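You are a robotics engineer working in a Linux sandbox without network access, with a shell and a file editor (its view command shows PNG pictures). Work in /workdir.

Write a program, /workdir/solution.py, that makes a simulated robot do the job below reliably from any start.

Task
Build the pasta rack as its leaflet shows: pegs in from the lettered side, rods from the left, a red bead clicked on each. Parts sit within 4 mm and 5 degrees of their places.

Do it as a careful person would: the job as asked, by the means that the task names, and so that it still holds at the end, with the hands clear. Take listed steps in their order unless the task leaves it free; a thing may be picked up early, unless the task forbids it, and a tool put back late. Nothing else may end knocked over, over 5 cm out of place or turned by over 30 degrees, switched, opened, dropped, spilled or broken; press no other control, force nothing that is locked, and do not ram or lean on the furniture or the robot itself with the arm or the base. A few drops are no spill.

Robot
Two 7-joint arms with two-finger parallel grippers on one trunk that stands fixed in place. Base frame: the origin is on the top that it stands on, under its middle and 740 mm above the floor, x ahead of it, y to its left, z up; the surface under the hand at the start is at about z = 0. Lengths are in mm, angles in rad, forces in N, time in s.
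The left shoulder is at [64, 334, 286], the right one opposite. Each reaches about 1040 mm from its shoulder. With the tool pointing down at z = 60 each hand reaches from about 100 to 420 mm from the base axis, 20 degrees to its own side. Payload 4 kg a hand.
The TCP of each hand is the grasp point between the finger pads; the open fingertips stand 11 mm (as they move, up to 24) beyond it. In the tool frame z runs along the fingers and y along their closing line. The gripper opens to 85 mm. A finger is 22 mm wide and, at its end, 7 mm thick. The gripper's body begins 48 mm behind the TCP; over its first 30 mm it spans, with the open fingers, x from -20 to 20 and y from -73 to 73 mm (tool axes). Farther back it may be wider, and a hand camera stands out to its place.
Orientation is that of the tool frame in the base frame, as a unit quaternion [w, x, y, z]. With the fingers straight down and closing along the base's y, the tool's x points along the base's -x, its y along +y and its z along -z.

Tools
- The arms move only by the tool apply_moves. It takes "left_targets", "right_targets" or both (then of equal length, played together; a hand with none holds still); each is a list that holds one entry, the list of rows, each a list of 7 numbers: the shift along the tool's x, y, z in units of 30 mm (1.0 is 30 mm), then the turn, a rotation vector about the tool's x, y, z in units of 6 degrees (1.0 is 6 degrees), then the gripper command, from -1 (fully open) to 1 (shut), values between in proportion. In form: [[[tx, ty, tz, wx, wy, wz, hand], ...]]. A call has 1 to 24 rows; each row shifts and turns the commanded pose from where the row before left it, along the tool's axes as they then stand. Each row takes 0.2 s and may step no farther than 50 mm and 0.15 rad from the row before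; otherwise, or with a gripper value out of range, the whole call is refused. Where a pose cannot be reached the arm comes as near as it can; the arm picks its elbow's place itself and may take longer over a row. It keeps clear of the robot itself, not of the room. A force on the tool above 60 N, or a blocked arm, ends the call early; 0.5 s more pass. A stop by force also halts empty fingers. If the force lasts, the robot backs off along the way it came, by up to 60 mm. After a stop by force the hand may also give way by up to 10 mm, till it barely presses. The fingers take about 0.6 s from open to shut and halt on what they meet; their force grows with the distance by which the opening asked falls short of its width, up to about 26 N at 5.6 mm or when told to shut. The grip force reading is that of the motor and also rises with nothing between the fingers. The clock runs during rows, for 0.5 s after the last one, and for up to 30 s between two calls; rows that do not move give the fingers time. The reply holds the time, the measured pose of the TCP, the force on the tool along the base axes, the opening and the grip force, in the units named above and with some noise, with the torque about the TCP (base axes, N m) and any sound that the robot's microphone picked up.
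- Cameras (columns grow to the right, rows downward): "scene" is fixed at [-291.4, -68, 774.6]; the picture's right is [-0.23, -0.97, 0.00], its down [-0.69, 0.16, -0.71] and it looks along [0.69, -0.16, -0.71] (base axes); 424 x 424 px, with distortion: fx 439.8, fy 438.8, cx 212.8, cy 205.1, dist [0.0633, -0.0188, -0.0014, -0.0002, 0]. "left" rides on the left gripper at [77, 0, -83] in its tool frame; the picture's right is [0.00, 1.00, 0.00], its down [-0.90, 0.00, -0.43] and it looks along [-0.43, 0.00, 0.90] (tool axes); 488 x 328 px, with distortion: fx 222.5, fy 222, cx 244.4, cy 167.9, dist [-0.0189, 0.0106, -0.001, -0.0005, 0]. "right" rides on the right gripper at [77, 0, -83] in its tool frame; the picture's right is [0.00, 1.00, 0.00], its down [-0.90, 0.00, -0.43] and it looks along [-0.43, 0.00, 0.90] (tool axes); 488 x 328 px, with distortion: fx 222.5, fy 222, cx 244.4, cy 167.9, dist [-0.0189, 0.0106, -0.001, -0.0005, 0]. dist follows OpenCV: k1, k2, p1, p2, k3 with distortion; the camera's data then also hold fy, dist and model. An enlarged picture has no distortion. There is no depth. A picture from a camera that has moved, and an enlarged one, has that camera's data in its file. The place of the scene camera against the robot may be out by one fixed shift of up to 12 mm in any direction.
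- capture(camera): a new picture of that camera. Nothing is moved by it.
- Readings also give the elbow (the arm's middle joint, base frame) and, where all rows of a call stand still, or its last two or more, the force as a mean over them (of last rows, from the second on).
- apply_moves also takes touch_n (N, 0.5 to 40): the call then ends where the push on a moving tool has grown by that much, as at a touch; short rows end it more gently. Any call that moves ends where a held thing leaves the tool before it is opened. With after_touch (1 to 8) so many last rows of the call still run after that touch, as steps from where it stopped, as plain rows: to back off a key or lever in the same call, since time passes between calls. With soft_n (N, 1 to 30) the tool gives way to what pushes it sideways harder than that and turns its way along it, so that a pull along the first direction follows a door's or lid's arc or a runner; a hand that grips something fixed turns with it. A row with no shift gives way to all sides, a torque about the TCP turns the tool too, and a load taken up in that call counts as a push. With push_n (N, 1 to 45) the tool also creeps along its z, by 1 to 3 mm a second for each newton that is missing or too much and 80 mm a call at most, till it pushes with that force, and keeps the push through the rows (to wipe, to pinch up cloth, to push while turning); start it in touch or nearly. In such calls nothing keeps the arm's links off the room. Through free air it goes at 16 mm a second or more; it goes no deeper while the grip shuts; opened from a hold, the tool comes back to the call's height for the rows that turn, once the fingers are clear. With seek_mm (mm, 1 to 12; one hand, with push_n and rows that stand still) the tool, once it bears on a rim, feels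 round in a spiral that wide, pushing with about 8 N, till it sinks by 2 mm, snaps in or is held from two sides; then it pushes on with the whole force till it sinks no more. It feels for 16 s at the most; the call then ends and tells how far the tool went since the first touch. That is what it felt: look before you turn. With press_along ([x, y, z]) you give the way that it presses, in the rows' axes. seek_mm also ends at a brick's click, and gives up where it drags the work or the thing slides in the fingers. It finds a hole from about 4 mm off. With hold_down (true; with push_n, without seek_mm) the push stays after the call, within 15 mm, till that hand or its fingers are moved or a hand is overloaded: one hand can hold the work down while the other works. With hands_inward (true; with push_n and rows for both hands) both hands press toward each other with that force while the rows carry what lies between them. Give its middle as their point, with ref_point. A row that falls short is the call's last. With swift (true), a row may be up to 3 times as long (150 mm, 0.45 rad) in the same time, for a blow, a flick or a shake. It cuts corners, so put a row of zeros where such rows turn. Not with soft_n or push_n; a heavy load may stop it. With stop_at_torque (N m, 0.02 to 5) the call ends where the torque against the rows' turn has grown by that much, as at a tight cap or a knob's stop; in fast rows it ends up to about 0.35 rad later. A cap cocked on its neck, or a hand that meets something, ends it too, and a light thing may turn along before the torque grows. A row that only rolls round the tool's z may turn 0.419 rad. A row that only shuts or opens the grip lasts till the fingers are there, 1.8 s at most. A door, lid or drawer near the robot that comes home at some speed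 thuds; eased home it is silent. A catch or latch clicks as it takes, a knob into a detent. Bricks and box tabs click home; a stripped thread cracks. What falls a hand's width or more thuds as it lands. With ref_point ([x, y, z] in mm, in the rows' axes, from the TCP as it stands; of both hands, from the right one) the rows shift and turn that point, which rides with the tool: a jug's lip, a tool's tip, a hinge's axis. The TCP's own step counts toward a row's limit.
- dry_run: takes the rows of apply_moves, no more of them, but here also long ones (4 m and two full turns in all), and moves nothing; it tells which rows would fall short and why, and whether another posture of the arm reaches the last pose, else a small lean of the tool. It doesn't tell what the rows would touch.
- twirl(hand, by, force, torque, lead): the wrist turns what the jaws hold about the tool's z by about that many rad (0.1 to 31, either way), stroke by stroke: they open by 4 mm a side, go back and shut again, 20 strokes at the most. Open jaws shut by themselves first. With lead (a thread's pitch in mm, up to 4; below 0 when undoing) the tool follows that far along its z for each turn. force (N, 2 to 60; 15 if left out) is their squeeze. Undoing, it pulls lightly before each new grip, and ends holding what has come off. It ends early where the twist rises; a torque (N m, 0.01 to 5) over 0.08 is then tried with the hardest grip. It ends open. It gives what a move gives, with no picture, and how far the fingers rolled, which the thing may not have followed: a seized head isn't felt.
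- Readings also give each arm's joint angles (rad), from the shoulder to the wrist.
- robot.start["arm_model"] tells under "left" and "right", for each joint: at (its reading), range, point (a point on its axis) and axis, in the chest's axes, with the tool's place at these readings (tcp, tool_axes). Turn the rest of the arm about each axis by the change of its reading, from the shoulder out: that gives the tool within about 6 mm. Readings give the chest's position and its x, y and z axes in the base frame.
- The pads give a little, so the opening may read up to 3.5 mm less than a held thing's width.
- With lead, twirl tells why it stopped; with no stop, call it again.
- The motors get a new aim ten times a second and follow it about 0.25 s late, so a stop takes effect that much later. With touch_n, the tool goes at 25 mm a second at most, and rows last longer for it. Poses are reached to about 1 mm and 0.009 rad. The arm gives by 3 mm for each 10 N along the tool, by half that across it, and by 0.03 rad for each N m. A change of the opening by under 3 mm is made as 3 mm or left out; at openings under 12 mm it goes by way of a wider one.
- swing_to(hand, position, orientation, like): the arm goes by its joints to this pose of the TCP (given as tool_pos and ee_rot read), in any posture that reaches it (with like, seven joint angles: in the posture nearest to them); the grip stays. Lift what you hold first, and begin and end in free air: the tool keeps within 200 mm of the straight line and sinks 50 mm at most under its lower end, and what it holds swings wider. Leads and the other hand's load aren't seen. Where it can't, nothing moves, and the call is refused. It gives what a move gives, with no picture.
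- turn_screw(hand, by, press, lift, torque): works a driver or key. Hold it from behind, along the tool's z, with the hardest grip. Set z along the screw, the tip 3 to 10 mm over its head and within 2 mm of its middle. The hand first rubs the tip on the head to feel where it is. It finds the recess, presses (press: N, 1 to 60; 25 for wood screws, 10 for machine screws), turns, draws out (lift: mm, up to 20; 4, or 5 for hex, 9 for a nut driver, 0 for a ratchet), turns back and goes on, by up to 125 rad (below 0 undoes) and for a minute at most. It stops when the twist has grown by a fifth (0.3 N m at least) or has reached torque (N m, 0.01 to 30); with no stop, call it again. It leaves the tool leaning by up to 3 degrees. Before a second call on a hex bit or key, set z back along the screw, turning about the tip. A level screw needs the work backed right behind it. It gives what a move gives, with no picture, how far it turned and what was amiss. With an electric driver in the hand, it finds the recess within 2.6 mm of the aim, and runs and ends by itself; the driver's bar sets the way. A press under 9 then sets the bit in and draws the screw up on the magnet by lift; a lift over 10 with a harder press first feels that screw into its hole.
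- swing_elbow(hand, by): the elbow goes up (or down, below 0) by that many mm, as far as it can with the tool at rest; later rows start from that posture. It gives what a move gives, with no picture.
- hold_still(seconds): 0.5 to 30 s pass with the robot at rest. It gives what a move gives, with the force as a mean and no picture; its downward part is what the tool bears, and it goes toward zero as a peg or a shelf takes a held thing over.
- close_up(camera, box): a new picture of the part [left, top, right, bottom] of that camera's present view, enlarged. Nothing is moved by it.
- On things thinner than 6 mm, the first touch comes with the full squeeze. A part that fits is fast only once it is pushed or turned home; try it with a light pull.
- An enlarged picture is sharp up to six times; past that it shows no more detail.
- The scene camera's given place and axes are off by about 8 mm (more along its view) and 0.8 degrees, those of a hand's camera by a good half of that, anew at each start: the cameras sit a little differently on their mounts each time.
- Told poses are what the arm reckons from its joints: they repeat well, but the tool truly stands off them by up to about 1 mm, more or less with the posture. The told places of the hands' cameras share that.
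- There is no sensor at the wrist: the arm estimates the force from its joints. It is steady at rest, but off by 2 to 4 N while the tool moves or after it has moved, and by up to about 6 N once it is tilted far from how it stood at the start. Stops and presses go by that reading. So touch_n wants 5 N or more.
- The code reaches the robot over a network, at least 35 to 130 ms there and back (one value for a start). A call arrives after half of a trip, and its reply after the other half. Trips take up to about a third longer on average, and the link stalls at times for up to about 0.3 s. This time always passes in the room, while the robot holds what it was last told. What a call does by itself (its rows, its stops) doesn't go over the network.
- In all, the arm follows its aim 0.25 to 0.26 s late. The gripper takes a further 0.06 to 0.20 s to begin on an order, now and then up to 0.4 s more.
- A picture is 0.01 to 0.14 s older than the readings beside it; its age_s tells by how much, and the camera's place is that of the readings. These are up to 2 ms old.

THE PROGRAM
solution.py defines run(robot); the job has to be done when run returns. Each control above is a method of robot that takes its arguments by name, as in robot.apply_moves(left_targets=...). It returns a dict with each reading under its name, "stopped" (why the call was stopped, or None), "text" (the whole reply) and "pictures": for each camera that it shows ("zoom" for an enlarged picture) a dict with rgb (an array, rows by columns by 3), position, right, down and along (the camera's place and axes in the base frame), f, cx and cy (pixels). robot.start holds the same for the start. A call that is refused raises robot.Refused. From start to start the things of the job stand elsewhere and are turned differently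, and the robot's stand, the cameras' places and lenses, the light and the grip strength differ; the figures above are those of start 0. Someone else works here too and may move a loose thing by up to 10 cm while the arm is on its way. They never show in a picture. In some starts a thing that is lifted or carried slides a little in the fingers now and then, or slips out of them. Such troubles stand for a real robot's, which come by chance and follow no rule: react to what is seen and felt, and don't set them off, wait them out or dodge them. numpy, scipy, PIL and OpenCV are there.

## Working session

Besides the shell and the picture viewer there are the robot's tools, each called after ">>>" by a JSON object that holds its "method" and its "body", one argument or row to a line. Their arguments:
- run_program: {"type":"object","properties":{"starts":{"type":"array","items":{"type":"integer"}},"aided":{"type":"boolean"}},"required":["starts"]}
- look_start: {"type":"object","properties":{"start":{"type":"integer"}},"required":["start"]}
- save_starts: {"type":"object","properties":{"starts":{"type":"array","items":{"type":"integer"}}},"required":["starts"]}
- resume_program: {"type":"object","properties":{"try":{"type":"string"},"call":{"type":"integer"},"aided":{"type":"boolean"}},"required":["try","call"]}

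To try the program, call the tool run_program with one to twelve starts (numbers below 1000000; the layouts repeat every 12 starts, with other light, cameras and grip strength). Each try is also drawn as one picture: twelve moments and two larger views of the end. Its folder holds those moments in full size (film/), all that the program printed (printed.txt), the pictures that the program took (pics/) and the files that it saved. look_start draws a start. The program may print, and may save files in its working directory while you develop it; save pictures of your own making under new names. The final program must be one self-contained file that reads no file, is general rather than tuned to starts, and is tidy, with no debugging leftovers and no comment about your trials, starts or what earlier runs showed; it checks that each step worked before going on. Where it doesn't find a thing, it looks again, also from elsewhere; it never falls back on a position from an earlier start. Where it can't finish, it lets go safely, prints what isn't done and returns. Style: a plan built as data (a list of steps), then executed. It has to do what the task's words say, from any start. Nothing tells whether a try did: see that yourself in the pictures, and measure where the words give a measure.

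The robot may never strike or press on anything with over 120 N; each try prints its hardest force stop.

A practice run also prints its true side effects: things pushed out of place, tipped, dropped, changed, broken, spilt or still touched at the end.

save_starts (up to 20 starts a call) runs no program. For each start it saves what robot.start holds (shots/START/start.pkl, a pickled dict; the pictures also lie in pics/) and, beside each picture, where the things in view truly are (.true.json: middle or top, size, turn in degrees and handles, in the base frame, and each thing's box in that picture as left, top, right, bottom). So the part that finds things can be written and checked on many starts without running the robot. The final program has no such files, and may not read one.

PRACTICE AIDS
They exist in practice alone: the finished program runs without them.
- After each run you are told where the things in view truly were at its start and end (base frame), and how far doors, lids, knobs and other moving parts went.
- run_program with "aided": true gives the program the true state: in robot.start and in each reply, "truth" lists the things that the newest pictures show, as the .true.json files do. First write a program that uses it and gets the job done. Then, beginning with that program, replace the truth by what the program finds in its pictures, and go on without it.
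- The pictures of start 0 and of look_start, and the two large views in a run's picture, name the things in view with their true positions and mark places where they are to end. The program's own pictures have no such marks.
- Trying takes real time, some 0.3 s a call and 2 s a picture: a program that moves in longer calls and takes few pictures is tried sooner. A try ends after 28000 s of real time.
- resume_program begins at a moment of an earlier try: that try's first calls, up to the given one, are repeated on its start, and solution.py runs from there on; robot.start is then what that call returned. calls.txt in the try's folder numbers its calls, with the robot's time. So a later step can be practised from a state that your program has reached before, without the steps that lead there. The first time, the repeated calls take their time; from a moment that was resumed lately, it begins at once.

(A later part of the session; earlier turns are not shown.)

```bash
cd /workdir; cat src/i_survey.py src/g_chart.py
```

```text
# ------------------------------------------------------------------ surveying the table

STOCK = ({"leaflet": 1}, {"foot": 1}, {"rod": 5}, {"rest": 1}, {"bar": 2, "post": 2}, {"bead": 5}, {"peg": 2})
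SURE, LIKELY, BACK = 1.25, 0.85, 480.0


def slab(height):
    """Stands for whatever may be on the table, as long as that isn't known."""
    return Thing("slab", pose(), Shape().bulk((1190, 0, height / 2), (2000, 4000, height)))


def unlike(views):
    """A rating of camera poses that is the worse the more they are turned like those of the views."""
    return lambda axes, along: sum(5 * np.exp((axes * view.camera[:3, :3]).sum((1, 2)) - 3) for view in views) + 0 * along[:, 0]


class Surveyor:
    """Looks round, finds the things on the table and learns how the cameras sit."""

    def __init__(self, rig):
        self.rig, self.sights, self.foot_places = rig, [], []

    @property
    def known(self):
        return [thing for thing in self.rig.things if thing.kind in SHAPES]

    def missing(self, kinds):
        counts = {kind: count - sum(thing.kind == kind for thing in self.rig.things) for kind, count in kinds.items()}
        return {kind: count for kind, count in counts.items() if count > 0}

    def bound(self, views, doubt):
        """Takes all sides of the table but the robot's own for walls, which can't be where the arms are."""
        rig, sides = self.rig, table_sides(views)
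        balls = np.vstack([rig.body(hand) for hand in HANDS] + [arm.column for arm in rig.arms.values()])
        rig.edges = sides
        rig.walls = [(normal, max(offset - doubt, (balls[:, :3] @ normal + balls[:, 3]).max() + 14)) for normal, offset in sides[1:]]
        rig.walls.append((-X, BACK))

    def peer(self, points, distances, hands=HANDS, **options):
        """A view of the points from the free hand that is best placed for it, or None."""
        rig = self.rig
        for hand in sorted(hands, key=lambda hand: np.linalg.norm(points.mean(0) - rig.arms[hand].shoulder - 200 * X)):
            try:
                if hand not in rig.busy and rig.watch(hand, points, distances, **options):
                    return rig.look(hand, points if len(points) > 1 else None, 40)
            except Trouble as trouble:
                note("peer %s" % trouble, rig, hand)
        return None

    def look_round(self, views, wanted=True, rough=()):
        """Adds views from above till the wanted plots on the table have each shown in two of them."""
        rig, tried, tall = self.rig, np.zeros(PLOTS.shape[:2], bool), screening(self.known)
        near = np.min([np.linalg.norm(PLOTS - arm.shoulder[:2], axis=-1) for arm in rig.arms.values()], 0)
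        wanted = wanted & (near > 70) & (near < 900) & (np.linalg.norm(PLOTS + (20, 0), axis=-1) > 85)
        for thing in self.known:
            wanted &= ~section(thing, 10, PLOTS)
        cover = sum(np.minimum(regard(view, 10, tall)[1], 0.5) for view in views)
        for _ in range(16):
            table = np.all([PLOTS @ normal[:2] < offset - 20 for normal, offset in rig.edges], 0)
            lack = np.clip(0.85 - cover, 0, 1) * (wanted & table & ~tried)
            lack = cv2.GaussianBlur(lack * (1 + 0.2 * rig.random.random(lack.shape)), (0, 0), 7) * (lack > 0)
            if lack.max() < 0.1:
                break
            spot = PLOTS[np.unravel_index(lack.argmax(), lack.shape)]
            tried |= np.linalg.norm(PLOTS - spot, axis=-1) < 110
            view = self.peer(np.array([(*spot, 10)]), (470, 560), slopes=(89, 75, 62), dislike=lambda axes, along: 6 + 6 * along[:, 2])
            if view:
                views.append(view)
                cover = cover + np.minimum(regard(view, 10, tall)[1], 0.5)
                if rough:
                    self.bound(views + rough, 30)

    def pick_out(self, kinds, views):
        """The things of these kinds, so many of each, that fit the views best and lie clear of each other; with their marks."""
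        found = [entry for kind, count in kinds.items() for entry in candidates(kind, count, views, self.known, self.rig.edges)]
        chosen = {}
        for mark, thing, score, result in sorted(found, key=lambda entry: -entry[0]):
            wanted = sum(t.kind == thing.kind for t in chosen) < kinds[thing.kind]
            if wanted and mark > LIKELY and all(overlap(thing, t) < 6 for t in [*chosen, *self.known]):
                note("cand", thing, mark, score, (result, mark > SURE))
                chosen[thing] = mark
        return chosen

    def look_over(self, thing, views, dislike=lambda axes, along: 0, **options):
        """Adds a close view of a thing, from another side than in the close views so far."""
        earlier = unlike([view for view in views if view.subject is not None and np.linalg.norm(view.subject - thing.middle) < 30
                          and view.hand in options.get("hands", HANDS)])
        view = self.peer(carry(thing.T, corners(thing.shape)), (280, 350, 440), **options,
                         dislike=lambda axes, along: earlier(axes, along) + dislike(axes, along))
        if view:
            view.subject = thing.middle
            views.append(view)
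        return view

    def orient(self, thing, views):
        """Settles which way round a thing lies, by its holes or letters, and notes whether the views leave any doubt."""
        poses, boxes = (thing.T, thing.T @ TELLS[thing.kind].flip), boxes_of(t for t in self.known if t is not thing)
        patches = [(carry(T, centre), T[:3, :3] @ unit(np.cross(a, b))) for T in poses for centre, a, b in TELLS[thing.kind].patches]

        def dislike(axes, along):
            return np.min([6 + 6 * along @ normal + 6 * behind_boxes(centre, thing.middle - 300 * along, boxes, 3) for centre, normal in patches], 0)

        for looks_left in (3, 2, 1, 0):
            marks = [[mark for view in views for mark in darkness(view, thing, T, self.known)] for T in poses]
            note("orient " + thing.kind, [np.round(m, 2) for m in marks])
            lead = np.subtract(*(np.median(found) - TELLS[thing.kind].level if found else 0 for found in marks))
            if abs(lead) > 0.12 or not looks_left:
                break
            view = self.look_over(thing, views, dislike, slopes=(35, 50, 70, 89))
            if view:
                loose = Loose(thing.T, ON_TABLE, pose(thing.middle))
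                if fit(sights_of(thing, loose, [view], self.known), [loose]).good:
                    poses = loose.T, loose.T @ TELLS[thing.kind].flip
        thing.T, thing.sure = poses[int(lead < 0)], abs(lead) > 0.12

    def study(self, thing):
        """Settles from close by how a thing lies; from afar, a standing and a lying bead look alike."""
        views, pivot = [], pose(thing.middle)
        if thing.kind == "bead" and all(self.look_over(thing, views, slopes=(50, 65, 80)) for _ in range(2)):
            poses = [on_table(*thing.middle[:2], yaw) @ centred("bead", lie.T) for lie in LIES["bead"] for yaw in range(0, lie.period, 30)]
            loose, result = best_fit(lambda loose: sights_of(thing, loose, views, self.known),
                                     [(0, Loose(T, (8, 8, 0, 0, 0, 20), pivot)) for T in poses], 1)
            note("study", "bead", sights_of(thing, loose, views, self.known)[0], loose, result); note("study2", "bead", sights_of(thing, loose, views, self.known)[1], loose, result)
            thing.T = loose.T if result.good else thing.T
        self.orient(thing, views)

    def take_stock(self, views, groups=STOCK):
        """Adds what is missing to the known things, as far as the views and some closer ones show it; tells whether that was all."""
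        for kinds in groups:
            for looks_left in (2, 1, 0):
                found = self.pick_out(self.missing(kinds), views)
                sure = [thing for thing, mark in found.items() if mark > (SURE if looks_left else SURE - 0.15)]
                self.rig.things += sure
                for thing in sure:
                    if thing.kind in TELLS:
                        self.orient(thing, views)
                if not looks_left or not [thing for thing in found if thing not in sure and self.look_over(thing, views, slopes=(60, 75, 89))]:
                    break
        return not any(self.missing(kinds) for kinds in groups)

    def views_of(self, thing):
        """Views of a thing, one after another: from where the hands are, and then from elsewhere."""
        rig, points, views = self.rig, carry(thing.T, corners(thing.shape)), []
        for hand in sorted(HANDS, key=lambda hand: np.linalg.norm(rig.eye(hand) - thing.middle)):
            shows = rig.would_see(hand, carry(inv(rig.tool(hand)), points), rig.opening(hand), rig.load[hand])
            if shows.mean() > 0.45 and np.linalg.norm(rig.eye(hand) - thing.middle) < 480:
                yield rig.look(hand, points, 25)
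        while len(views) < 3 and self.look_over(thing, views, slopes=(35, 50, 65, 80)):
            yield views[-1]

    def recount(self, place, loose):
        """Looks afresh, round a place and then ever wider, for what is missing and what of the loose things has moved."""
        views, before = [], list(self.rig.things)
        for radius in (170, 450, 3000):
            self.look_round(views, np.linalg.norm(PLOTS - place[:2], axis=-1) < radius)
            for thing in [thing for thing in loose if thing in self.rig.things]:
                at = Loose(thing.T, ON_TABLE, pose(thing.middle))
                sights = [sight for sight in sights_of(thing, at, best_views(views, thing, 3), self.known) if len(sight.outline()[0]) > 40]
                result = sights and fit(sights, [at])
                if sights and result.count >= 20 and not result.good:
                    note("gone " + thing.kind, (thing.middle, result))
                    self.rig.things.remove(thing)
            if self.take_stock(views):
                break
        for thing in self.rig.things:
            thing.sure &= thing in before or thing.kind != "bead"

    def find_rack(self, foot, parts):
        """Looks afresh for the foot, which has been moved with the parts on it."""
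        views = []
        self.look_round(views, np.linalg.norm(PLOTS - foot.middle[:2], axis=-1) < 260)
        found = candidates("foot", 1, views, [thing for thing in self.known if thing not in parts], self.rig.edges)
        mark, seen, *_ = max(found, key=lambda entry: entry[0], default=(0, None))
        if mark < LIKELY:
            raise Trouble("the foot is not to be found")
        note("cand", seen, mark, _[0], (_[1], True))
        change = min((seen.T, seen.T @ turn(Z, 180)), key=lambda T: apart(T, foot.T)[1]) @ inv(foot.T)
        for part in parts:
            part.T = change @ part.T

    def lock_on(self, foot, loose, view):
        """The foot's sight in a view, paired with its edges wherever near they show, however the camera sits; or None."""
        if len(sights_of(foot, loose, [view], self.known)[0].outline()[0]) < 100:
            return None
        pivot = pose(foot.middle, view.camera[:3, :3])
        own, result = best_fit(lambda own: sights_of(foot, own, [view], self.known),
                               [(0, Loose(foot.T, (15, 15, 15, 1, 1, 1), pivot, (x, y, 0, 0, 0, 0))) for x, y in RING], 0.8)
        sight, = sights_of(foot, own, [view], self.known)
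        sight.match(1.5)
        sight.place = lambda: view.of(loose.T)
        return sight if result.good else None

    def calibrate(self, foot, views, more):
        """Fits the cameras' mounts and the foot's place together, to the views and so many close ones from each hand."""
        rig, loose = self.rig, Loose(foot.T, (15, 15, 0.3, 0.1, 0.1, 4))
        self.foot_places.append(loose)
        looses, fresh = [*self.foot_places, *rig.mounts.values()], list(views)
        for hand in sorted(HANDS, key=lambda hand: np.linalg.norm(rig.arms[hand].shoulder - foot.middle)):
            for _ in range(more):
                fresh.append(self.look_over(foot, views, hands=(hand,)))
                self.sights += filter(None, (self.lock_on(foot, loose, view) for view in fresh if view))
                for reach in (40, 15, 5) * bool(self.sights):
                    adjust(self.sights, looses, reach)
                foot.T, fresh = loose.T, []
        if not all(sum(sight.view.hand == hand for sight in self.sights) > 1 for hand in HANDS):
            raise Trouble("the foot does not show well enough in both hands' cameras")
        for reach in (8, 4, 2):
            result = adjust(self.sights, looses + [sight.view.slack for sight in self.sights], reach)
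        foot.T = loose.T
        note("calibrated", foot, self.sights, rig.mounts, result)

    def survey(self):
        """The first look at the table, with all that is on it still unknown."""
        rig, self.sights, self.foot_places = self.rig, [], []
        first = [rig.view(picture, camera) for camera, picture in rig.robot.start["pictures"].items()]
        views, scene = [view for view in first if view.hand], [view for view in first if not view.hand]
        self.bound(first, 30)
        rig.play({hand: rig.rows(hand, [moved(rig.aim[hand], max(350 - rig.aim[hand][2, 3], 0) * Z)], 30, 4) for hand in HANDS})
        rig.things = [slab(275)]
        self.look_round(views, rough=scene)
        self.bound(views + scene, 5)
        for kinds in STOCK[:2]:
            rig.things += self.pick_out(kinds, views)
        if self.missing({**STOCK[0], **STOCK[1]}):
            raise Trouble("the foot or the leaflet is not to be seen")
        _, leaflet, foot = rig.things
        rig.things = [slab(70), leaflet, foot]
        self.calibrate(foot, views, 4)
        self.orient(foot, views)
        rig.things.remove(leaflet)
        rig.things += self.pick_out(STOCK[0], views) or [leaflet]
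        if not self.take_stock(views):
            self.look_round(views)
            self.take_stock(views)
        rig.things = self.known


# ------------------------------------------------------------------ charting the table

CELL, CORNER, CHART = 3.0, np.array([-420.0, -1080.0]), (528, 720)
PLOTS = CORNER + CELL * (4 * np.stack(np.indices(np.array(CHART) // 4), -1) + 1.5)


def off_colour(rgb):
    """For each pixel, how surely it shows wood or red, and how surely anything but the blue table."""
    rgb = cv2.GaussianBlur(rgb.astype(np.float32), (0, 0), 0.7)
    red, green, blue = np.log(rgb + 8).transpose(2, 0, 1)
    table = blue - red > min(0.1, np.percentile(blue - red, 90))
    nearby = [cv2.blur(part * table, (61, 61)) for part in (blue - red, np.float32(1))]
    tint = (nearby[0] + 0.02 * np.median((blue - red)[table])) / (nearby[1] + 0.02)
    glare = np.clip((rgb[..., 0] - 235) / 12, 0, 1) * np.clip((red - blue) / 0.05 + 0.5, 0, 1)
    warm = np.maximum(np.clip((tint - 0.2 - (blue - red)) / 0.4, 0, 1), glare)
    pale = np.clip((np.median((green - red)[table]) - 0.08 - (green - red)) / 0.15, 0, 1)
    return np.dstack([warm, np.maximum(warm, pale)]).astype(np.float32)


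def screening(things):
    """Those of the things that are tall enough to hide parts of the table."""
    return [thing for thing in things if thing.middle[2] > 60]


def regard(view, z, screens):
    """Where each plot, at height z, lies in a view, and how well it shows there past the robot and the screens."""
    points = np.dstack([PLOTS, np.full(PLOTS.shape[:2], z)])
    seen, eye = carry(inv(view.camera), points), view.camera[:3, 3]
    uv = view.pixels(seen)
    shows = view.inside(uv)
    shows[shows] = ~view.hides(seen[shows], 3) & ~behind_boxes(eye, points[shows], boxes_of(screens), 3)
    distance = np.linalg.norm(seen, axis=-1)
    return uv, cv2.erode(shows.astype(np.uint8), np.ones((3, 3))) * ((eye[2] - z) / distance) ** 2 * (500 / distance) ** 2


def layer(views, z, screens=()):
    """Maps of the plane at height z: the two shares of off colour, and how well each cell was seen."""
    total, weight = np.zeros((*CHART, 2), np.float32), np.zeros(CHART, np.float32)
    for view in views:
        uv, worth = (cv2.resize(a.astype(np.float32), CHART[::-1], interpolation=how)
                     for a, how in zip(regard(view, z, screens), (cv2.INTER_LINEAR, cv2.INTER_NEAREST)))
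        total += cv2.remap(off_colour(view.rgb), uv, None, cv2.INTER_LINEAR) * worth[..., None]
        weight += worth
    return total / (weight[..., None] + 1e-6), weight


def table_sides(views):
    """The four sides of as much of the table as was seen, as (outward normal, offset); the robot's side comes first."""
    shares, weight = layer(views, 0)
    table = cv2.morphologyEx(((shares[..., 1] < 0.4) & (weight > 0)).astype(np.uint8), cv2.MORPH_OPEN, np.ones((9, 9)))
    _, labels, stats, _ = cv2.connectedComponentsWithStats(table)
    table = (table > 0) & (stats[:, cv2.CC_STAT_AREA] > 2000)[labels]
    beyond = cv2.dilate(((shares[..., 1] > 0.6) & (weight > 0)).astype(np.uint8), np.ones((7, 7))) > 0
    cells, rim = (CORNER + CELL * np.argwhere(mask) for mask in (table, table & beyond))

    def sides(angle):
        normals = turn(Z, angle)[:2, :2].T
        normals = np.vstack([normals, -normals])
        return normals, np.percentile(cells[::17] @ normals.T, 99.8, axis=0)

    def agreement(angle):
        normals, offsets = sides(angle)
        return np.exp(-((rim @ normals.T - offsets) / 15) ** 2).sum()

    normals, offsets = sides(max(np.arange(0, 90, 0.5), key=agreement))
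    across = np.argmin(offsets[:2] + offsets[2:])
    near = across if normals[across, 0] < 0 else across + 2
    return [(np.r_[normals[k % 4], 0], offsets[k % 4] + 3) for k in range(near, near + 4)]


# ------------------------------------------------------------------ finding things in the charts

Lie = namedtuple("Lie", "T z period handicap")
LYING = facing((0, 0, 0), X, Z)
LIES = {"leaflet": [Lie(pose(), 10, 360, -0.4)], "foot": [Lie(pose(), 16, 180, 0)], "rest": [Lie(pose(), 7, 180, -0.1)],
        "rod": [Lie(shift(z=18.5) @ LYING, 18.5, 360, 0), Lie(shift(z=10) @ turn(Y, ROD_DIP) @ LYING, 8, 360, 0.04)],
        "bar": [Lie(pose(), 40, 180, 0), Lie(shift(z=BAR_SIDE) @ LYING, 26, 180, 0.1)],
        "post": [Lie(shift(z=9) @ LYING, 16, 180, 0), Lie(shift(z=15) @ turn(X, 90) @ LYING, 28, 180, 0.1)],
        "bead": [Lie(pose(), 16, 1, 0), Lie(shift(z=11) @ LYING, 11, 360, 0.08)],
        "peg": [Lie(shift(z=8) @ LYING, 8, 360, -0.1)]}


def section(thing, z, points):
    """Which of the points on the table lie under the thing's section at height z."""
    points = carry(inv(thing.T), np.concatenate([points, np.full((*points.shape[:-1], 1), z)], -1))
    if thing.shape.rounds:
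        return np.any([(np.linalg.norm(points[..., :2], axis=-1) < radius) & (points[..., 2] > low) & (points[..., 2] < high)
                       for radius, low, high in thing.shape.rounds], 0)
    return np.any([(np.abs(points - centre) < half).all(-1) for centre, half in thing.shape.boxes], 0)


def blot(chart, thing, margin, value):
    """Fills a chart's cells that lie under a thing's lower parts."""
    signs = np.array(list(itertools.product((-1, 1), repeat=3)))
    for centre, half in thing.shape.boxes:
        points = carry(thing.T, centre + (half + margin) * signs)
        if points[:, 2].min() < 60:
            cv2.fillConvexPoly(chart, cv2.convexHull(np.round((points[:, :2] - CORNER) / CELL).astype(np.int32)[:, ::-1].copy()), value)


def centred(kind, T):
    """T, shifted along the table till the middle of a thing of that kind is over the origin."""
    return moved(T, -Thing(kind, T).middle * (1, 1, 0))


def hints(kind, lie, shares, count):
    """The likeliest poses of a thing that lies like that: its section is filled, and some views show bare table round it."""
    rest = centred(kind, lie.T)
    radius = np.linalg.norm(carry(rest, corners(SHAPES[kind]))[:, :2], axis=1).max()
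    reach = int(radius / CELL) + 6
    inside = section(Thing(kind, rest), lie.z, CELL / 3 * (np.stack(np.indices((6 * reach + 3,) * 2), -1) - 3 * reach - 1))
    away = cv2.distanceTransform((~inside).astype(np.uint8), cv2.DIST_L2, 3) * CELL / 3
    ring = (away > 3) & (away < 12)
    patterns = [cv2.blur((mask / mask.sum()).astype(np.float32), (3, 3)) * 9 for mask in (inside, ring)]
    charts = 2 * shares, -np.clip(1.6 * shares - 0.6, 0, 1)
    best, yaws = np.full(CHART, -9, np.float32), np.zeros(CHART)
    for yaw in np.arange(0, lie.period, min(300 / radius, 15)):
        warp = cv2.getRotationMatrix2D((3 * reach + 1,) * 2, yaw, 1)
        score = sum(cv2.filter2D(chart, -1, cv2.warpAffine(pattern, warp, pattern.shape)[1::3, 1::3].copy())
                    for chart, pattern in zip(charts, patterns)) - 1
        yaws[score > best], best = yaw, np.maximum(score, best)
    found = []
    while len(found) < count and best.max() > 0.2 + lie.handicap:
        cell = np.unravel_index(best.argmax(), CHART)
        found.append((best[cell], on_table(*(CORNER + CELL * np.array(cell)), yaws[cell]) @ rest))
        best[cell] = -9
        blot(best, Thing(kind, found[-1][1]), 10, -9)
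    return found


def best_views(views, thing, count):
    """The views that show most of a thing's outline, and show it largest."""
    def worth(view):
        seen = carry(view.of(thing.T), thing.shape.outline(inv(view.of(thing.T))[:3, 3])[0][::4])
        shows = view.inside(view.pixels(seen), 4) & ~view.hides(seen)
        return (shows.sum() / max(len(shows), 1)) ** 2 * view.f[0] / np.linalg.norm(view.camera[:3, 3] - thing.middle)
    return sorted(views, key=worth)[::-1][:count]


def sights_of(thing, loose, views, things):
    """The sights of a thing at a loose pose, with the other things in the way."""
    return [Sight(view, thing.shape, lambda view=view: view.of(loose.T),
                  [(t.shape, lambda T=view.of(t.T): T, -0.3) for t in things if t is not thing]) for view in views]


def overlap(a, b):
    """How deep two things reach into each other."""
    balls = filling_balls((a, a.T))
    return -min(box_gaps(box, balls[:, :3], balls[:, 3]).min() for box in placed_boxes(b.shape, b.T))


def candidates(kind, count, views, known, sides):
    """Things of a kind that the views may show beside the known ones, each with a mark for how well it fits them."""
    found, cells = [], CORNER + CELL * np.stack(np.indices(CHART), -1)
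    table = np.all([cells @ normal[:2] < offset - 12 for normal, offset in sides], 0)
    for lie in LIES[kind]:
        shares, weight = layer(views, lie.z, screening(known))
        shares = np.where((weight > 0) & table, shares[..., int(kind == "leaflet")], 0.35).astype(np.float32)
        for thing in known:
            if {kind, thing.kind} != {"rod", "rest"}:
                blot(shares, thing, 3, 0.1)
            if thing.kind == "leaflet":
                blot(shares, Thing("leaflet", thing.T @ shift(y=100)), 3, 0.1)
        for score, T in hints(kind, lie, shares, count + 3):
            thing = Thing(kind, T)
            chosen, pivot = best_views(views, thing, 4), pose(thing.middle)
            for yaw in (0, 180)[:1 + (lie.period == 360)]:
                loose = Loose(pivot @ turn(Z, yaw) @ inv(pivot) @ T, (8, 8, 0, 0, 0, 20 if kind == "bead" else 4), pivot)
                result = fit(sights_of(thing, loose, chosen, known), [loose], (9, 6, 4, 2.5, 1.5))
                if result.count >= 20:
                    found.append((score + (result.support + result.weakest) / 2 - lie.handicap, Thing(kind, loose.T), score, result))
    return found


Tell = namedtuple("Tell", "flip grain level patches")
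TELLS = {"foot": Tell(turn(Z, 180), 4, 0.22, [((0, -40, PLATE), 55 * X, 16 * Y)]),
         "post": Tell(shift(z=POST_LENGTH) @ turn(X, 180), 7, 0.36, [((0, side * 15, POST_HOLE), side * 9 * Z, 6.5 * X) for side in (-1, 1)]),
         "bar": Tell(shift(z=BAR_HEIGHT) @ turn(X, 180), 11, 0.42, [((side * BAR_SIDE, 0, BAR_HOLE_Z), side * 98 * Y, 5 * Z) for side in (-1, 1)]),
         "bead": Tell(shift(z=BEAD_LENGTH) @ turn(X, 180), 9, 0.38, [((0, 0, 0), 6 * Y, 6 * X)])}


def darkness(view, thing, T, things):
    """How dark a thing's holes or letters are in a view, for each patch that would show them if it lay at T."""
    found, tell = [], TELLS[thing.kind]
    for centre, a, b in tell.patches:
        shares = np.stack(np.meshgrid(*(np.linspace(-1, 1, 2 * int(np.linalg.norm(v)) + 1) for v in (a, b))), -1).reshape(-1, 2)
        points, eye = carry(T, centre + shares @ (a, b)), view.camera[:3, 3]
        seen, slant = carry(inv(view.camera), points), unit(eye - points.mean(0)) @ T[:3, :3] @ unit(np.cross(a, b))
        if slant > 0.35 and slant * tell.grain * view.f[0] > 3 * abs(seen[:, 2].mean()):
            shows = view.inside(view.pixels(seen)) & ~view.hides(seen)
            shows &= ~behind_boxes(eye, points, boxes_of(t for t in things if t is not thing), 1)
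            if shows.mean() > 0.5 and shows[np.abs(shares).max(1) < 0.5].mean() > 0.7:
                low, high = np.percentile(sample(view.rgb, view.pixels(seen[shows]))[:, 0], (5, 75))
                found.append(1 - low / (high + 1))
    return found
```

```bash
cd /workdir; cat src/k_build.py src/h_work.py
```

```text
# ------------------------------------------------------------------ carrying out the plan

ATTEMPTS = 8


class Builder:
    """Carries out the steps; each action raises Trouble unless it has seen that it worked."""

    def __init__(self, robot):
        self.rig = Rig(robot)
        self.surveyor, self.worker = Surveyor(self.rig), Worker(self.rig)
        self.fitter, self.planner = Fitter(self.worker), self.worker.planner
        self.rack, self.done, self.place = self.fitter.rack, [], None

    def loose(self, *kinds):
        return [thing for thing in self.rig.things if thing.kind in kinds and thing not in self.rack.values()]

    def to_do(self):
        return [step for step in PLAN if not any(step is past for past in self.done)]

    def keep_clear(self):
        return [] if self.place is None else [site(self.place, 60)]

    # the actions

    def survey(self, step):
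        self.surveyor.survey()

    def stand(self, step):
        """Clears a place at which the arms can do all steps, and stands the foot there."""
        if not self.loose("foot") or any(self.surveyor.missing(kinds) for kinds in STOCK):
            raise Trouble("not all parts are to be found")
        foot = self.loose("foot")[0]
        rehearsal = Rehearsal(self.planner, foot)
        if self.place is None:
            self.place = rehearsal.best_place()
        if self.place is None:
            raise Trouble("there is no place at which the rack can be built")
        for part, detour in itertools.islice(iter(lambda: rehearsal.clearing(self.place), None), 15):
            self.worker.move(part, detour)
        far, angle = apart(foot.T, self.place)
        if far > 10 or angle > 2:
            ways = rehearsal.ways_to_move(self.place, self.planner.picks(foot, self.rig.things, 12))
            if not ways or len(rehearsal.uncovered(self.place)) < len(rehearsal.parts):
                self.place = None
                raise Trouble("the foot can't be brought to its place")
            self.worker.move(foot, (*min(ways, key=lambda way: way[0])[1:], self.place))
            self.surveyor.calibrate(foot, [], 2)
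        self.rack["foot"] = foot

    def make_sure(self, part):
        """Looks again which way round a part lies; where its neighbours hide that, after moving it into the open."""
        self.surveyor.study(part)
        detour = not part.sure and self.planner.detour(part, self.keep_clear() + [Thing(part.kind, part.T)])
        if detour:
            self.worker.move(part, detour)
            self.surveyor.study(part)
        part.sure = True

    def hemming(self, part):
        """The loose neighbours that keep the fingers from a part, alone or together."""
        neighbours, freeing = sorted((t for t in self.loose(*STANDOFF) if t is not part), key=lambda t: -overlap(t, part))[:4], []
        for group in (set(group) for count in range(4) for group in itertools.combinations(neighbours, count)):
            if not any(smaller <= group for smaller in freeing) and self.planner.picks(part, [t for t in self.rig.things if t not in group], 1):
                freeing.append(group)
        return list(dict.fromkeys(t for group in freeing for t in neighbours if t in group))

    def detours(self, step, parts):
        """Moves that may bring a part within reach of its seat: shifting it, tipping it over, or shifting what hems it in."""
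        rig, planner, rack = self.rig, self.planner, list(self.rack.values())
        for part in parts:
            yield part, planner.staging(step, self.fitter.seat(step), part, rig.things, rack, self.keep_clear())
        for part in parts:
            for grasp, rest in tippings(part.kind, part.T) if part.kind in ("bar", "bead") else ():
                picks = planner.picks(part, rig.things, choices=[grasp])
                yield part, picks and planner.staging(step, self.fitter.seat(step), part, rig.things, rack, self.keep_clear(), picks, rest)
        for part in parts:
            for neighbour in self.hemming(part):
                yield neighbour, planner.detour(neighbour, self.keep_clear() + [Thing(t.kind, t.T) for t in (part, neighbour)])
        for part in parts:
            yield part, planner.detour(part, self.keep_clear() + [Thing(part.kind, part.T)])

    def fetch(self, step):
        """Takes a part so that it can go straight to its seat; where none lies handy, first shifts one, or its neighbour."""
        for _ in range(4):
            parts, target, rack = self.loose(step.kind), self.fitter.seat(step), list(self.rack.values())
            if not parts:
                raise Trouble("no %s is to be found" % step.kind)
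            for part in parts:
                if not part.sure:
                    self.make_sure(part)
            found = [(*way, part) for part in parts for way in [self.planner.direct(step, target, part, self.rig.things, rack)] if way]
            if found:
                _, pick, T, grasp, part = min(found, key=lambda entry: entry[0])
                note("fetch " + step.name, (pick.hand, grasp.tilt, grasp.G[:3, 3].round(), part.middle.round()))
                self.worker.take(part, pick, T, grasp)
                return pick.hand, grasp
            part, detour = next((entry for entry in self.detours(step, parts) if entry[1]), (None, None))
            if not detour:
                break
            self.worker.move(part, detour)
        raise Trouble("no %s can be brought to its seat" % step.kind)

    def fit_part(self, step, insert):
        """Brings a part before its seat, has it inserted, lets go of it and looks whether it stays."""
        rig = self.rig
        if step.action == "feed":
            way, grasp = self.fitter.regrip(step)
        else:
            hand, grasp = self.fetch(step)
            way = self.fitter.approach(step, hand, grasp)
        rig.busy = {way.hand}
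        insert(step, way.hand, way.trail)
        rig.busy, self.rack[step.name], self.worker.in_hand = set(), rig.load[way.hand][0], None
        self.done.append(step)
        if step.kind == "rod":
            self.worker.release(way.hand, grasp.opening, 55 * Z)
        else:
            self.worker.release(way.hand, grasp.width + GAPE / 2, -45 * rig.aim[way.hand][:3, 2])
        self.inspect([step])

    def sink(self, step):
        self.fit_part(step, self.fitter.sink)

    def thread(self, step):
        self.fit_part(step, self.fitter.thread)

    feed = thread

    def click(self, step):
        self.fit_part(step, self.fitter.click)

    def gone(self, step):
        """Whether a fitted part has left its seat: no view shows it there, and two should have."""
        misses = 0
        for view in self.surveyor.views_of(self.rack[step.name]):
            seen = self.fitter.see_part(step, view)
            if seen:
                return False
            misses += seen is not None
        return misses > 1

    def inspect(self, steps):
        """Looks for the parts of these steps, unless they bear others; one that is gone counts as lost, and its steps as not done."""
        lost = []
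        for step in steps[::-1]:
            if not any(step.name in past.mates for past in self.done) and self.gone(step):
                self.rig.things.remove(self.rack.pop(step.name))
                self.done = [past for past in self.done if past.name != step.name]
                lost.append(step.name)
        if lost:
            raise Trouble("not in its seat: " + ", ".join(lost))

    def check(self, step=None):
        """Looks the whole rack over, as far as it is built; a bare foot that was moved is to be stood up anew."""
        foot = self.rack["foot"]
        if not any(self.fitter.see_foot(view) for view in self.surveyor.views_of(foot)):
            self.surveyor.find_rack(foot, list(self.rack.values()))
            if len(self.rack) == 1:
                self.done = [past for past in self.done if past.name != "foot"]
                self.rack.clear()
        self.inspect(list({past.name: past for past in self.done if past.seat is not None}.values()))

    # mending

    def unload(self, hand, step):
        """Frees a hand of its load: a half threaded rod stays in its bar, anything else goes back on the table."""
        rig, (part, H) = self.rig, self.rig.load[hand]
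        part.T = rig.sighted(hand) @ H
        if rig.opening(hand) < 3:
            rig.load[hand] = None
            return
        if step.seat is not None and part.kind == step.kind:
            self.fitter.back_out(step, hand)
        if part in self.rack.values():
            self.worker.release(hand, rig.opening(hand) + GAPE, 55 * Z)
        else:
            detour = self.planner.detour(part, [] if part.kind == "foot" else self.keep_clear(), picks=[self.worker.taken[hand]])
            if not detour:
                raise Trouble("there is no place for the %s" % part.kind)
            part.sure = part.kind not in TELLS
            self.worker.put(hand, detour[3], detour[2])

    def let_go(self, step):
        rig = self.rig
        rig.busy = set()
        for hand in HANDS:
            if rig.load[hand]:
                self.unload(hand, step)
            elif 3 < rig.opening(hand) < 70 and rig.asked[hand] == 0:
                rig.grip(hand, rig.opening(hand) + GAPE)
            self.worker.withdraw(hand)

    def recover(self, step):
        """After a trouble: frees the hands, and finds out anew where the parts are."""
        rig = self.rig
        self.let_go(step)
        if self.done:
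            lost = [thing for thing in rig.things if thing is self.worker.in_hand or thing.kind == "unknown"]
            rig.things, self.worker.in_hand = [thing for thing in rig.things if thing not in lost], None
            if lost or any(self.surveyor.missing(kinds) for kinds in STOCK):
                near = [*self.loose("foot"), *self.rack.values(), *lost]
                self.surveyor.recount(near[-1].middle if near else 340 * X, self.loose("foot", *STANDOFF))
        if "foot" in self.rack:
            self.check()

    def build(self):
        """Goes through the plan, mending what goes wrong, till all is done or a step has failed too often."""
        failures, shaken = Counter(), False
        while self.to_do() and max(failures.values(), default=0) < ATTEMPTS:
            step = self.to_do()[0]
            try:
                if shaken:
                    self.recover(last)
                shaken, last = False, step
                step = self.to_do()[0]
                note("STEP %s %s" % (step.name, step.action), self.rig.reading["clock"])
                getattr(self, step.action)(step)
                if step.seat is None:
                    self.done.append(step)
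            except (Trouble, self.rig.robot.Refused) as trouble:
                print("%s: %s" % (step.name, trouble)); note("TROUBLE", str(trouble))
                failures[step.name] += 1
                shaken = True

    def finish(self):
        """Lets go of everything, takes the hands clear and tells what is left undone."""
        left = self.to_do()
        tasks = [lambda: self.let_go(left[0] if left else PLAN[-1])] + [lambda hand=hand: self.rig.park(hand) for hand in HANDS if self.done]
        for task in itertools.islice(tasks, 9):
            try:
                task()
            except (Trouble, self.rig.robot.Refused) as trouble:
                print("clearing the hands: %s" % trouble)
                tasks.append(task)
        print("Not done: " + ", ".join(dict.fromkeys(step.name for step in left)) if left else "The rack is built.")


def run(robot):
    builder = Builder(robot)
    builder.build()
    builder.finish()


# ------------------------------------------------------------------ handling the parts

ON_TABLE = (4, 4, 0, 0, 0, 3)
IN_HAND, SLID, SWUNG = (1.2, 0.5, 1.2, 0.5, 0.5, 0.5), (12, 0.5, 12, 0.5, 1, 0.5), (2, 0.5, 2, 0.5, 10, 0.5)
CREPT = (10, 0.5, 10, 0.5, 4, 0.5)
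SWINGS = [side * angle for angle in (3, 7, 12, 20, 30, 42, 55, 70, 90) for side in (-1, 1)]
RING = [(0, 0)] + [tuple(radius * circle(1)[k, :2]) for radius, every in ((7, 4), (15, 2)) for k in range(0, 20, every)]
Search = namedtuple("Search", "leeway shifts")
ACROSS = Search((15, 15, 0, 0, 0, 5), [(x, y, 0) for x, y in RING])
LENGTHWISE = Search((0, 0, 15, 0, 0, 0), [(0, 0, z) for z in (0, -7, 7, -15, 15)])


class Worker:
    """Takes, measures, sets down and fits parts."""

    def __init__(self, rig):
        self.rig, self.planner = rig, Planner(rig)
        self.pinch, self.grasped, self.taken, self.in_hand, self.alarms = {}, {}, {}, None, []

    def screens(self, view, thing):
        """What may stand between a camera and a thing."""
        held = {entry[0]: (hand, entry[1]) for hand, entry in self.rig.load.items() if entry}
        screens = []
        for t in self.rig.things:
            T = self.rig.sighted(held[t][0]) @ held[t][1] if t in held else t.T
            if t is not thing and np.linalg.norm(T[:3, 3] - thing.T[:3, 3]) < 450 and t.kind in SHAPES:
                screens.append((t.shape, lambda T=T: view.of(T), 1.5 if t in held else -0.3))
        return screens

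    def measure(self, view, thing, leeway=ON_TABLE, seat=None, pivot=np.zeros(3), search=ACROSS):
        """Refines where a thing is from a picture, and tells whether it was seen there; None if too little of it could show.

        A thing on the table slides about; one with a seat sways about a point of that.
        """
        anchor, pivot = (thing.T, pose(thing.middle)) if seat is None else (seat, seat @ pose(pivot))
        start, screens = untwist(inv(pivot) @ thing.T @ inv(anchor) @ pivot), self.screens(view, thing)

        def sights(loose):
            return [Sight(view, thing.shape, lambda: view.of(loose.T), screens)]

        guesses = [(0, Loose(anchor, leeway, pivot, start))]
        shown = len(sights(guesses[0][1])[0].outline()[0])
        if shown < 20:
            note("hidden", (thing.kind, shown))
            return None
        if shown > 60 or thing.kind in ("peg", "bead"):
            guesses += [(0.08, Loose(anchor, np.maximum(leeway, search.leeway), pivot, start + (*by, 0, 0, 0))) for by in search.shifts]
        loose, result = best_fit(sights, guesses, 0.8)
        note("measure", thing.kind, sights(loose)[0], loose, result)
        seen = result.good and (result.support > 0.78 or thing.kind != "bead" or seat is not None)
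        if seen:
            thing.T = loose.T
        return bool(seen)

    def measure_held(self, hand, close_view=None):
        """Refines how the hand holds its load, which may have slid or swung between the pads; tells whether it has kept still."""
        rig, pinch, H = self.rig, self.pinch[hand], self.grasped[hand]
        thing = rig.load[hand][0]
        thing.T = rig.sighted(hand) @ rig.load[hand][1]
        views = [close_view] if close_view else []

        def sights(loose):
            return [Sight(view, thing.shape, lambda view=view: view.of_held(loose.T), self.screens(view, thing)) for view in views]

        if views:
            loose, result = best_fit(sights, [(0, Loose(H, IN_HAND, pinch))])
        if not views or result.weakest < 0.7 or loose.strain > 1:
            views.append(rig.look(hand, carry(thing.T, corners(thing.shape))))
            guesses = [(0, Loose(H, IN_HAND, pinch))] + [(0.07, Loose(H, SLID, pinch, (x, 0, z, 0, 0, 0))) for x, z in RING]
            if sum(len(sight.outline()[0]) for sight in sights(guesses[0][1])) < 15:
                return True
            guesses += [(0.07, Loose(H, SWUNG, pinch, (0, 0, 0, 0, angle, 0))) for angle in SWINGS]
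            loose, result = best_fit(sights, guesses, 0.94)
            if not thing.shape.rounds and (np.abs(loose.d) > IN_HAND)[::2].any():
                loose.leeway = np.maximum(loose.leeway, CREPT)
                result = fit(sights(loose), [loose], (1.5, 1, 0.7))
        note("held", thing.kind, sights(loose)[-1], loose, result)
        if not result.good:
            raise Trouble("the %s can't be made out in the fingers" % thing.kind)
        rig.load[hand] = thing, loose.T
        if loose.leeway.max() > 9:
            self.grasped[hand] = loose.T
        return loose.leeway.max() < 9 and loose.strain < 2

    def mind_ground(self, hand, place, radius=130):
        """Looks for anything unknown on the table round a place, and marks it as an obstacle."""
        rig, view = self.rig, self.rig.look(hand)
        points = np.array([(*(place[:2] + step), 8) for step in itertools.product(np.arange(-radius, radius, 4), repeat=2)])
        points = points[np.all([points @ normal < offset - 25 for normal, offset in rig.edges], 0)]
        seen, held = carry(inv(view.camera), points), {entry[0]: rig.sighted(h) @ entry[1] for h, entry in rig.load.items() if entry}
        boxes = [box for t in rig.things for box in placed_boxes(t.shape, held.get(t, t.T), 25 if t.kind == "leaflet" else 9)]
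        uv = view.pixels(seen)
        odd = view.inside(uv, 5) & (sample(off_colour(view.rgb), uv)[:, 0] > 0.7) & (sample(view.rgb, uv) @ (1.0, 0, -1.0) > 22)
        eye = view.camera[:3, 3]
        odd = points[odd & ~view.hides(seen, 4) & ~behind_boxes(eye, eye + (points - eye) * eye[2] / (eye[2] - 8), boxes)]
        for alarm in self.alarms:
            odd = odd[~behind_boxes(alarm.T[:3, 3] + 1e5 * Z, odd, boxes_of([alarm]))]
        note("ground", (len(odd), odd.mean(0).round() if len(odd) else ""))
        if len(odd) > 12:
            shape = Shape()
            for cell in np.unique(np.round(odd[:, :2] / 30) * 30, axis=0):
                shape.bulk((*cell, 22), (40, 40, 44))
            self.alarms.append(Thing("unknown", pose(), shape))
            rig.things.append(self.alarms[-1])
            raise Trouble("something unknown lies in the hand's way")

    def close(self, hand, thing, grasp):
        """Shuts the fingers on a thing, which centres it between them."""
        held = inv(self.rig.sighted(hand)) @ thing.T
        pinch = shift(z=tip_reach(grasp.width) - 9)
        off = untwist(inv(pinch) @ held @ grasp.G @ pinch)
        held = pinch @ twist(off * (1, 0, 1, 0, 1, 0)) @ inv(pinch) @ inv(grasp.G)
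        opening = self.rig.grip(hand, 0)
        note("grip", self.rig, hand)
        if abs(opening - grasp.width) > 4:
            raise Trouble("the fingers did not get hold of the %s" % thing.kind)
        self.rig.load[hand], self.pinch[hand], self.grasped[hand] = (thing, held), pinch, held

    def take(self, thing, way, T, grasp):
        rig, hand = self.rig, way.hand
        thing.T, self.taken[hand], self.in_hand = T, (0, way, T, grasp), thing
        rig.grip(hand, grasp.opening)
        rig.travel(way)
        rig.call("hold_still", seconds=0.5)
        view = rig.look(hand, carry(thing.T, corners(thing.shape)))
        if not self.measure(view, thing):
            raise Trouble("the %s is not where it was" % thing.kind)
        self.mind_ground(hand, (thing.T @ grasp.G)[:3, 3])
        at = rig.trimmed(hand, thing.T @ grasp.G)
        back = unit(way.poses[0][:3, 3] - way.poses[1][:3, 3])
        rig.slide(hand, moved(at, 45 * back), step=20)
        if rig.slide(hand, at, step=5, touch_n=12):
            rig.slide(hand, moved(at, 60 * back))
            raise Trouble("the fingers met something on their way to the %s" % thing.kind)
        self.close(hand, thing, grasp)
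        rig.slide(hand, moved(at, 12 * Z), step=6)
        rig.slide(hand, moved(at, 70 * Z), step=15)
        note("lifted", rig, hand)
        self.measure_held(hand)

    def release(self, hand, opening, back):
        rig = self.rig
        thing, H = rig.load[hand]
        thing.T = rig.sighted(hand) @ H
        rig.grip(hand, opening)
        rig.load[hand] = None
        rig.slide(hand, moved(rig.aim[hand], back), step=12)

    def put(self, hand, spot, grasp):
        """Sets the hand's load down; if that has slid so far that the fingers would touch first, as it was taken."""
        rig = self.rig
        thing, H = rig.load[hand]
        way = (self.planner.put_way(hand, thing, spot, grasp._replace(G=inv(H)), rig.things)
               or self.planner.put_way(hand, thing, spot, grasp, rig.things))
        if not way:
            raise Trouble("no way to set the %s down" % thing.kind)
        rig.travel(way)
        self.mind_ground(hand, Thing(thing.kind, spot).middle, 180)
        if not rig.slide(hand, moved(way.poses[1], 8 * Z), step=5, touch_n=10):
            rig.slide(hand, moved(way.poses[1], -0.5 * Z), step=2, touch_n=8)
        note("put", rig, hand)
        self.release(hand, grasp.opening, 70 * Z)
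        thing.T = spot
        if not self.measure(rig.look(hand, carry(thing.T, corners(thing.shape))), thing):
            raise Trouble("the %s has not stayed where it was put" % thing.kind)
        self.in_hand = None

    def move(self, thing, detour):
        pick, T, grasp, spot = detour
        note("move", (thing.kind, pick.hand, grasp.tilt, thing.middle.round(), Thing(thing.kind, spot).middle.round()))
        self.take(thing, pick, T, grasp)
        self.put(pick.hand, spot, grasp)

    def withdraw(self, hand):
        """Takes a hand a little way out from among the things, by the clearest of a few straight moves."""
        rig, now = self.rig, self.rig.tool(hand)
        space = rig.space(hand, load=rig.load[hand], partner=rig.body(other(hand)))
        ways = [moved(now, 60 * unit(up * Z - back * now[:3, 2])) for up, back in ((1, 0), (1, 1), (0, 1))]
        room = [space.tool_clearance([glide(now, T, share) for share in (0.15, 0.3, 0.6, 1)]).clip(None, 20).sum() for T in ways]
        if space.tool_clearance([now])[0] < 20:
            rig.slide(hand, ways[np.argmax(room)], step=5, touch_n=15)
```

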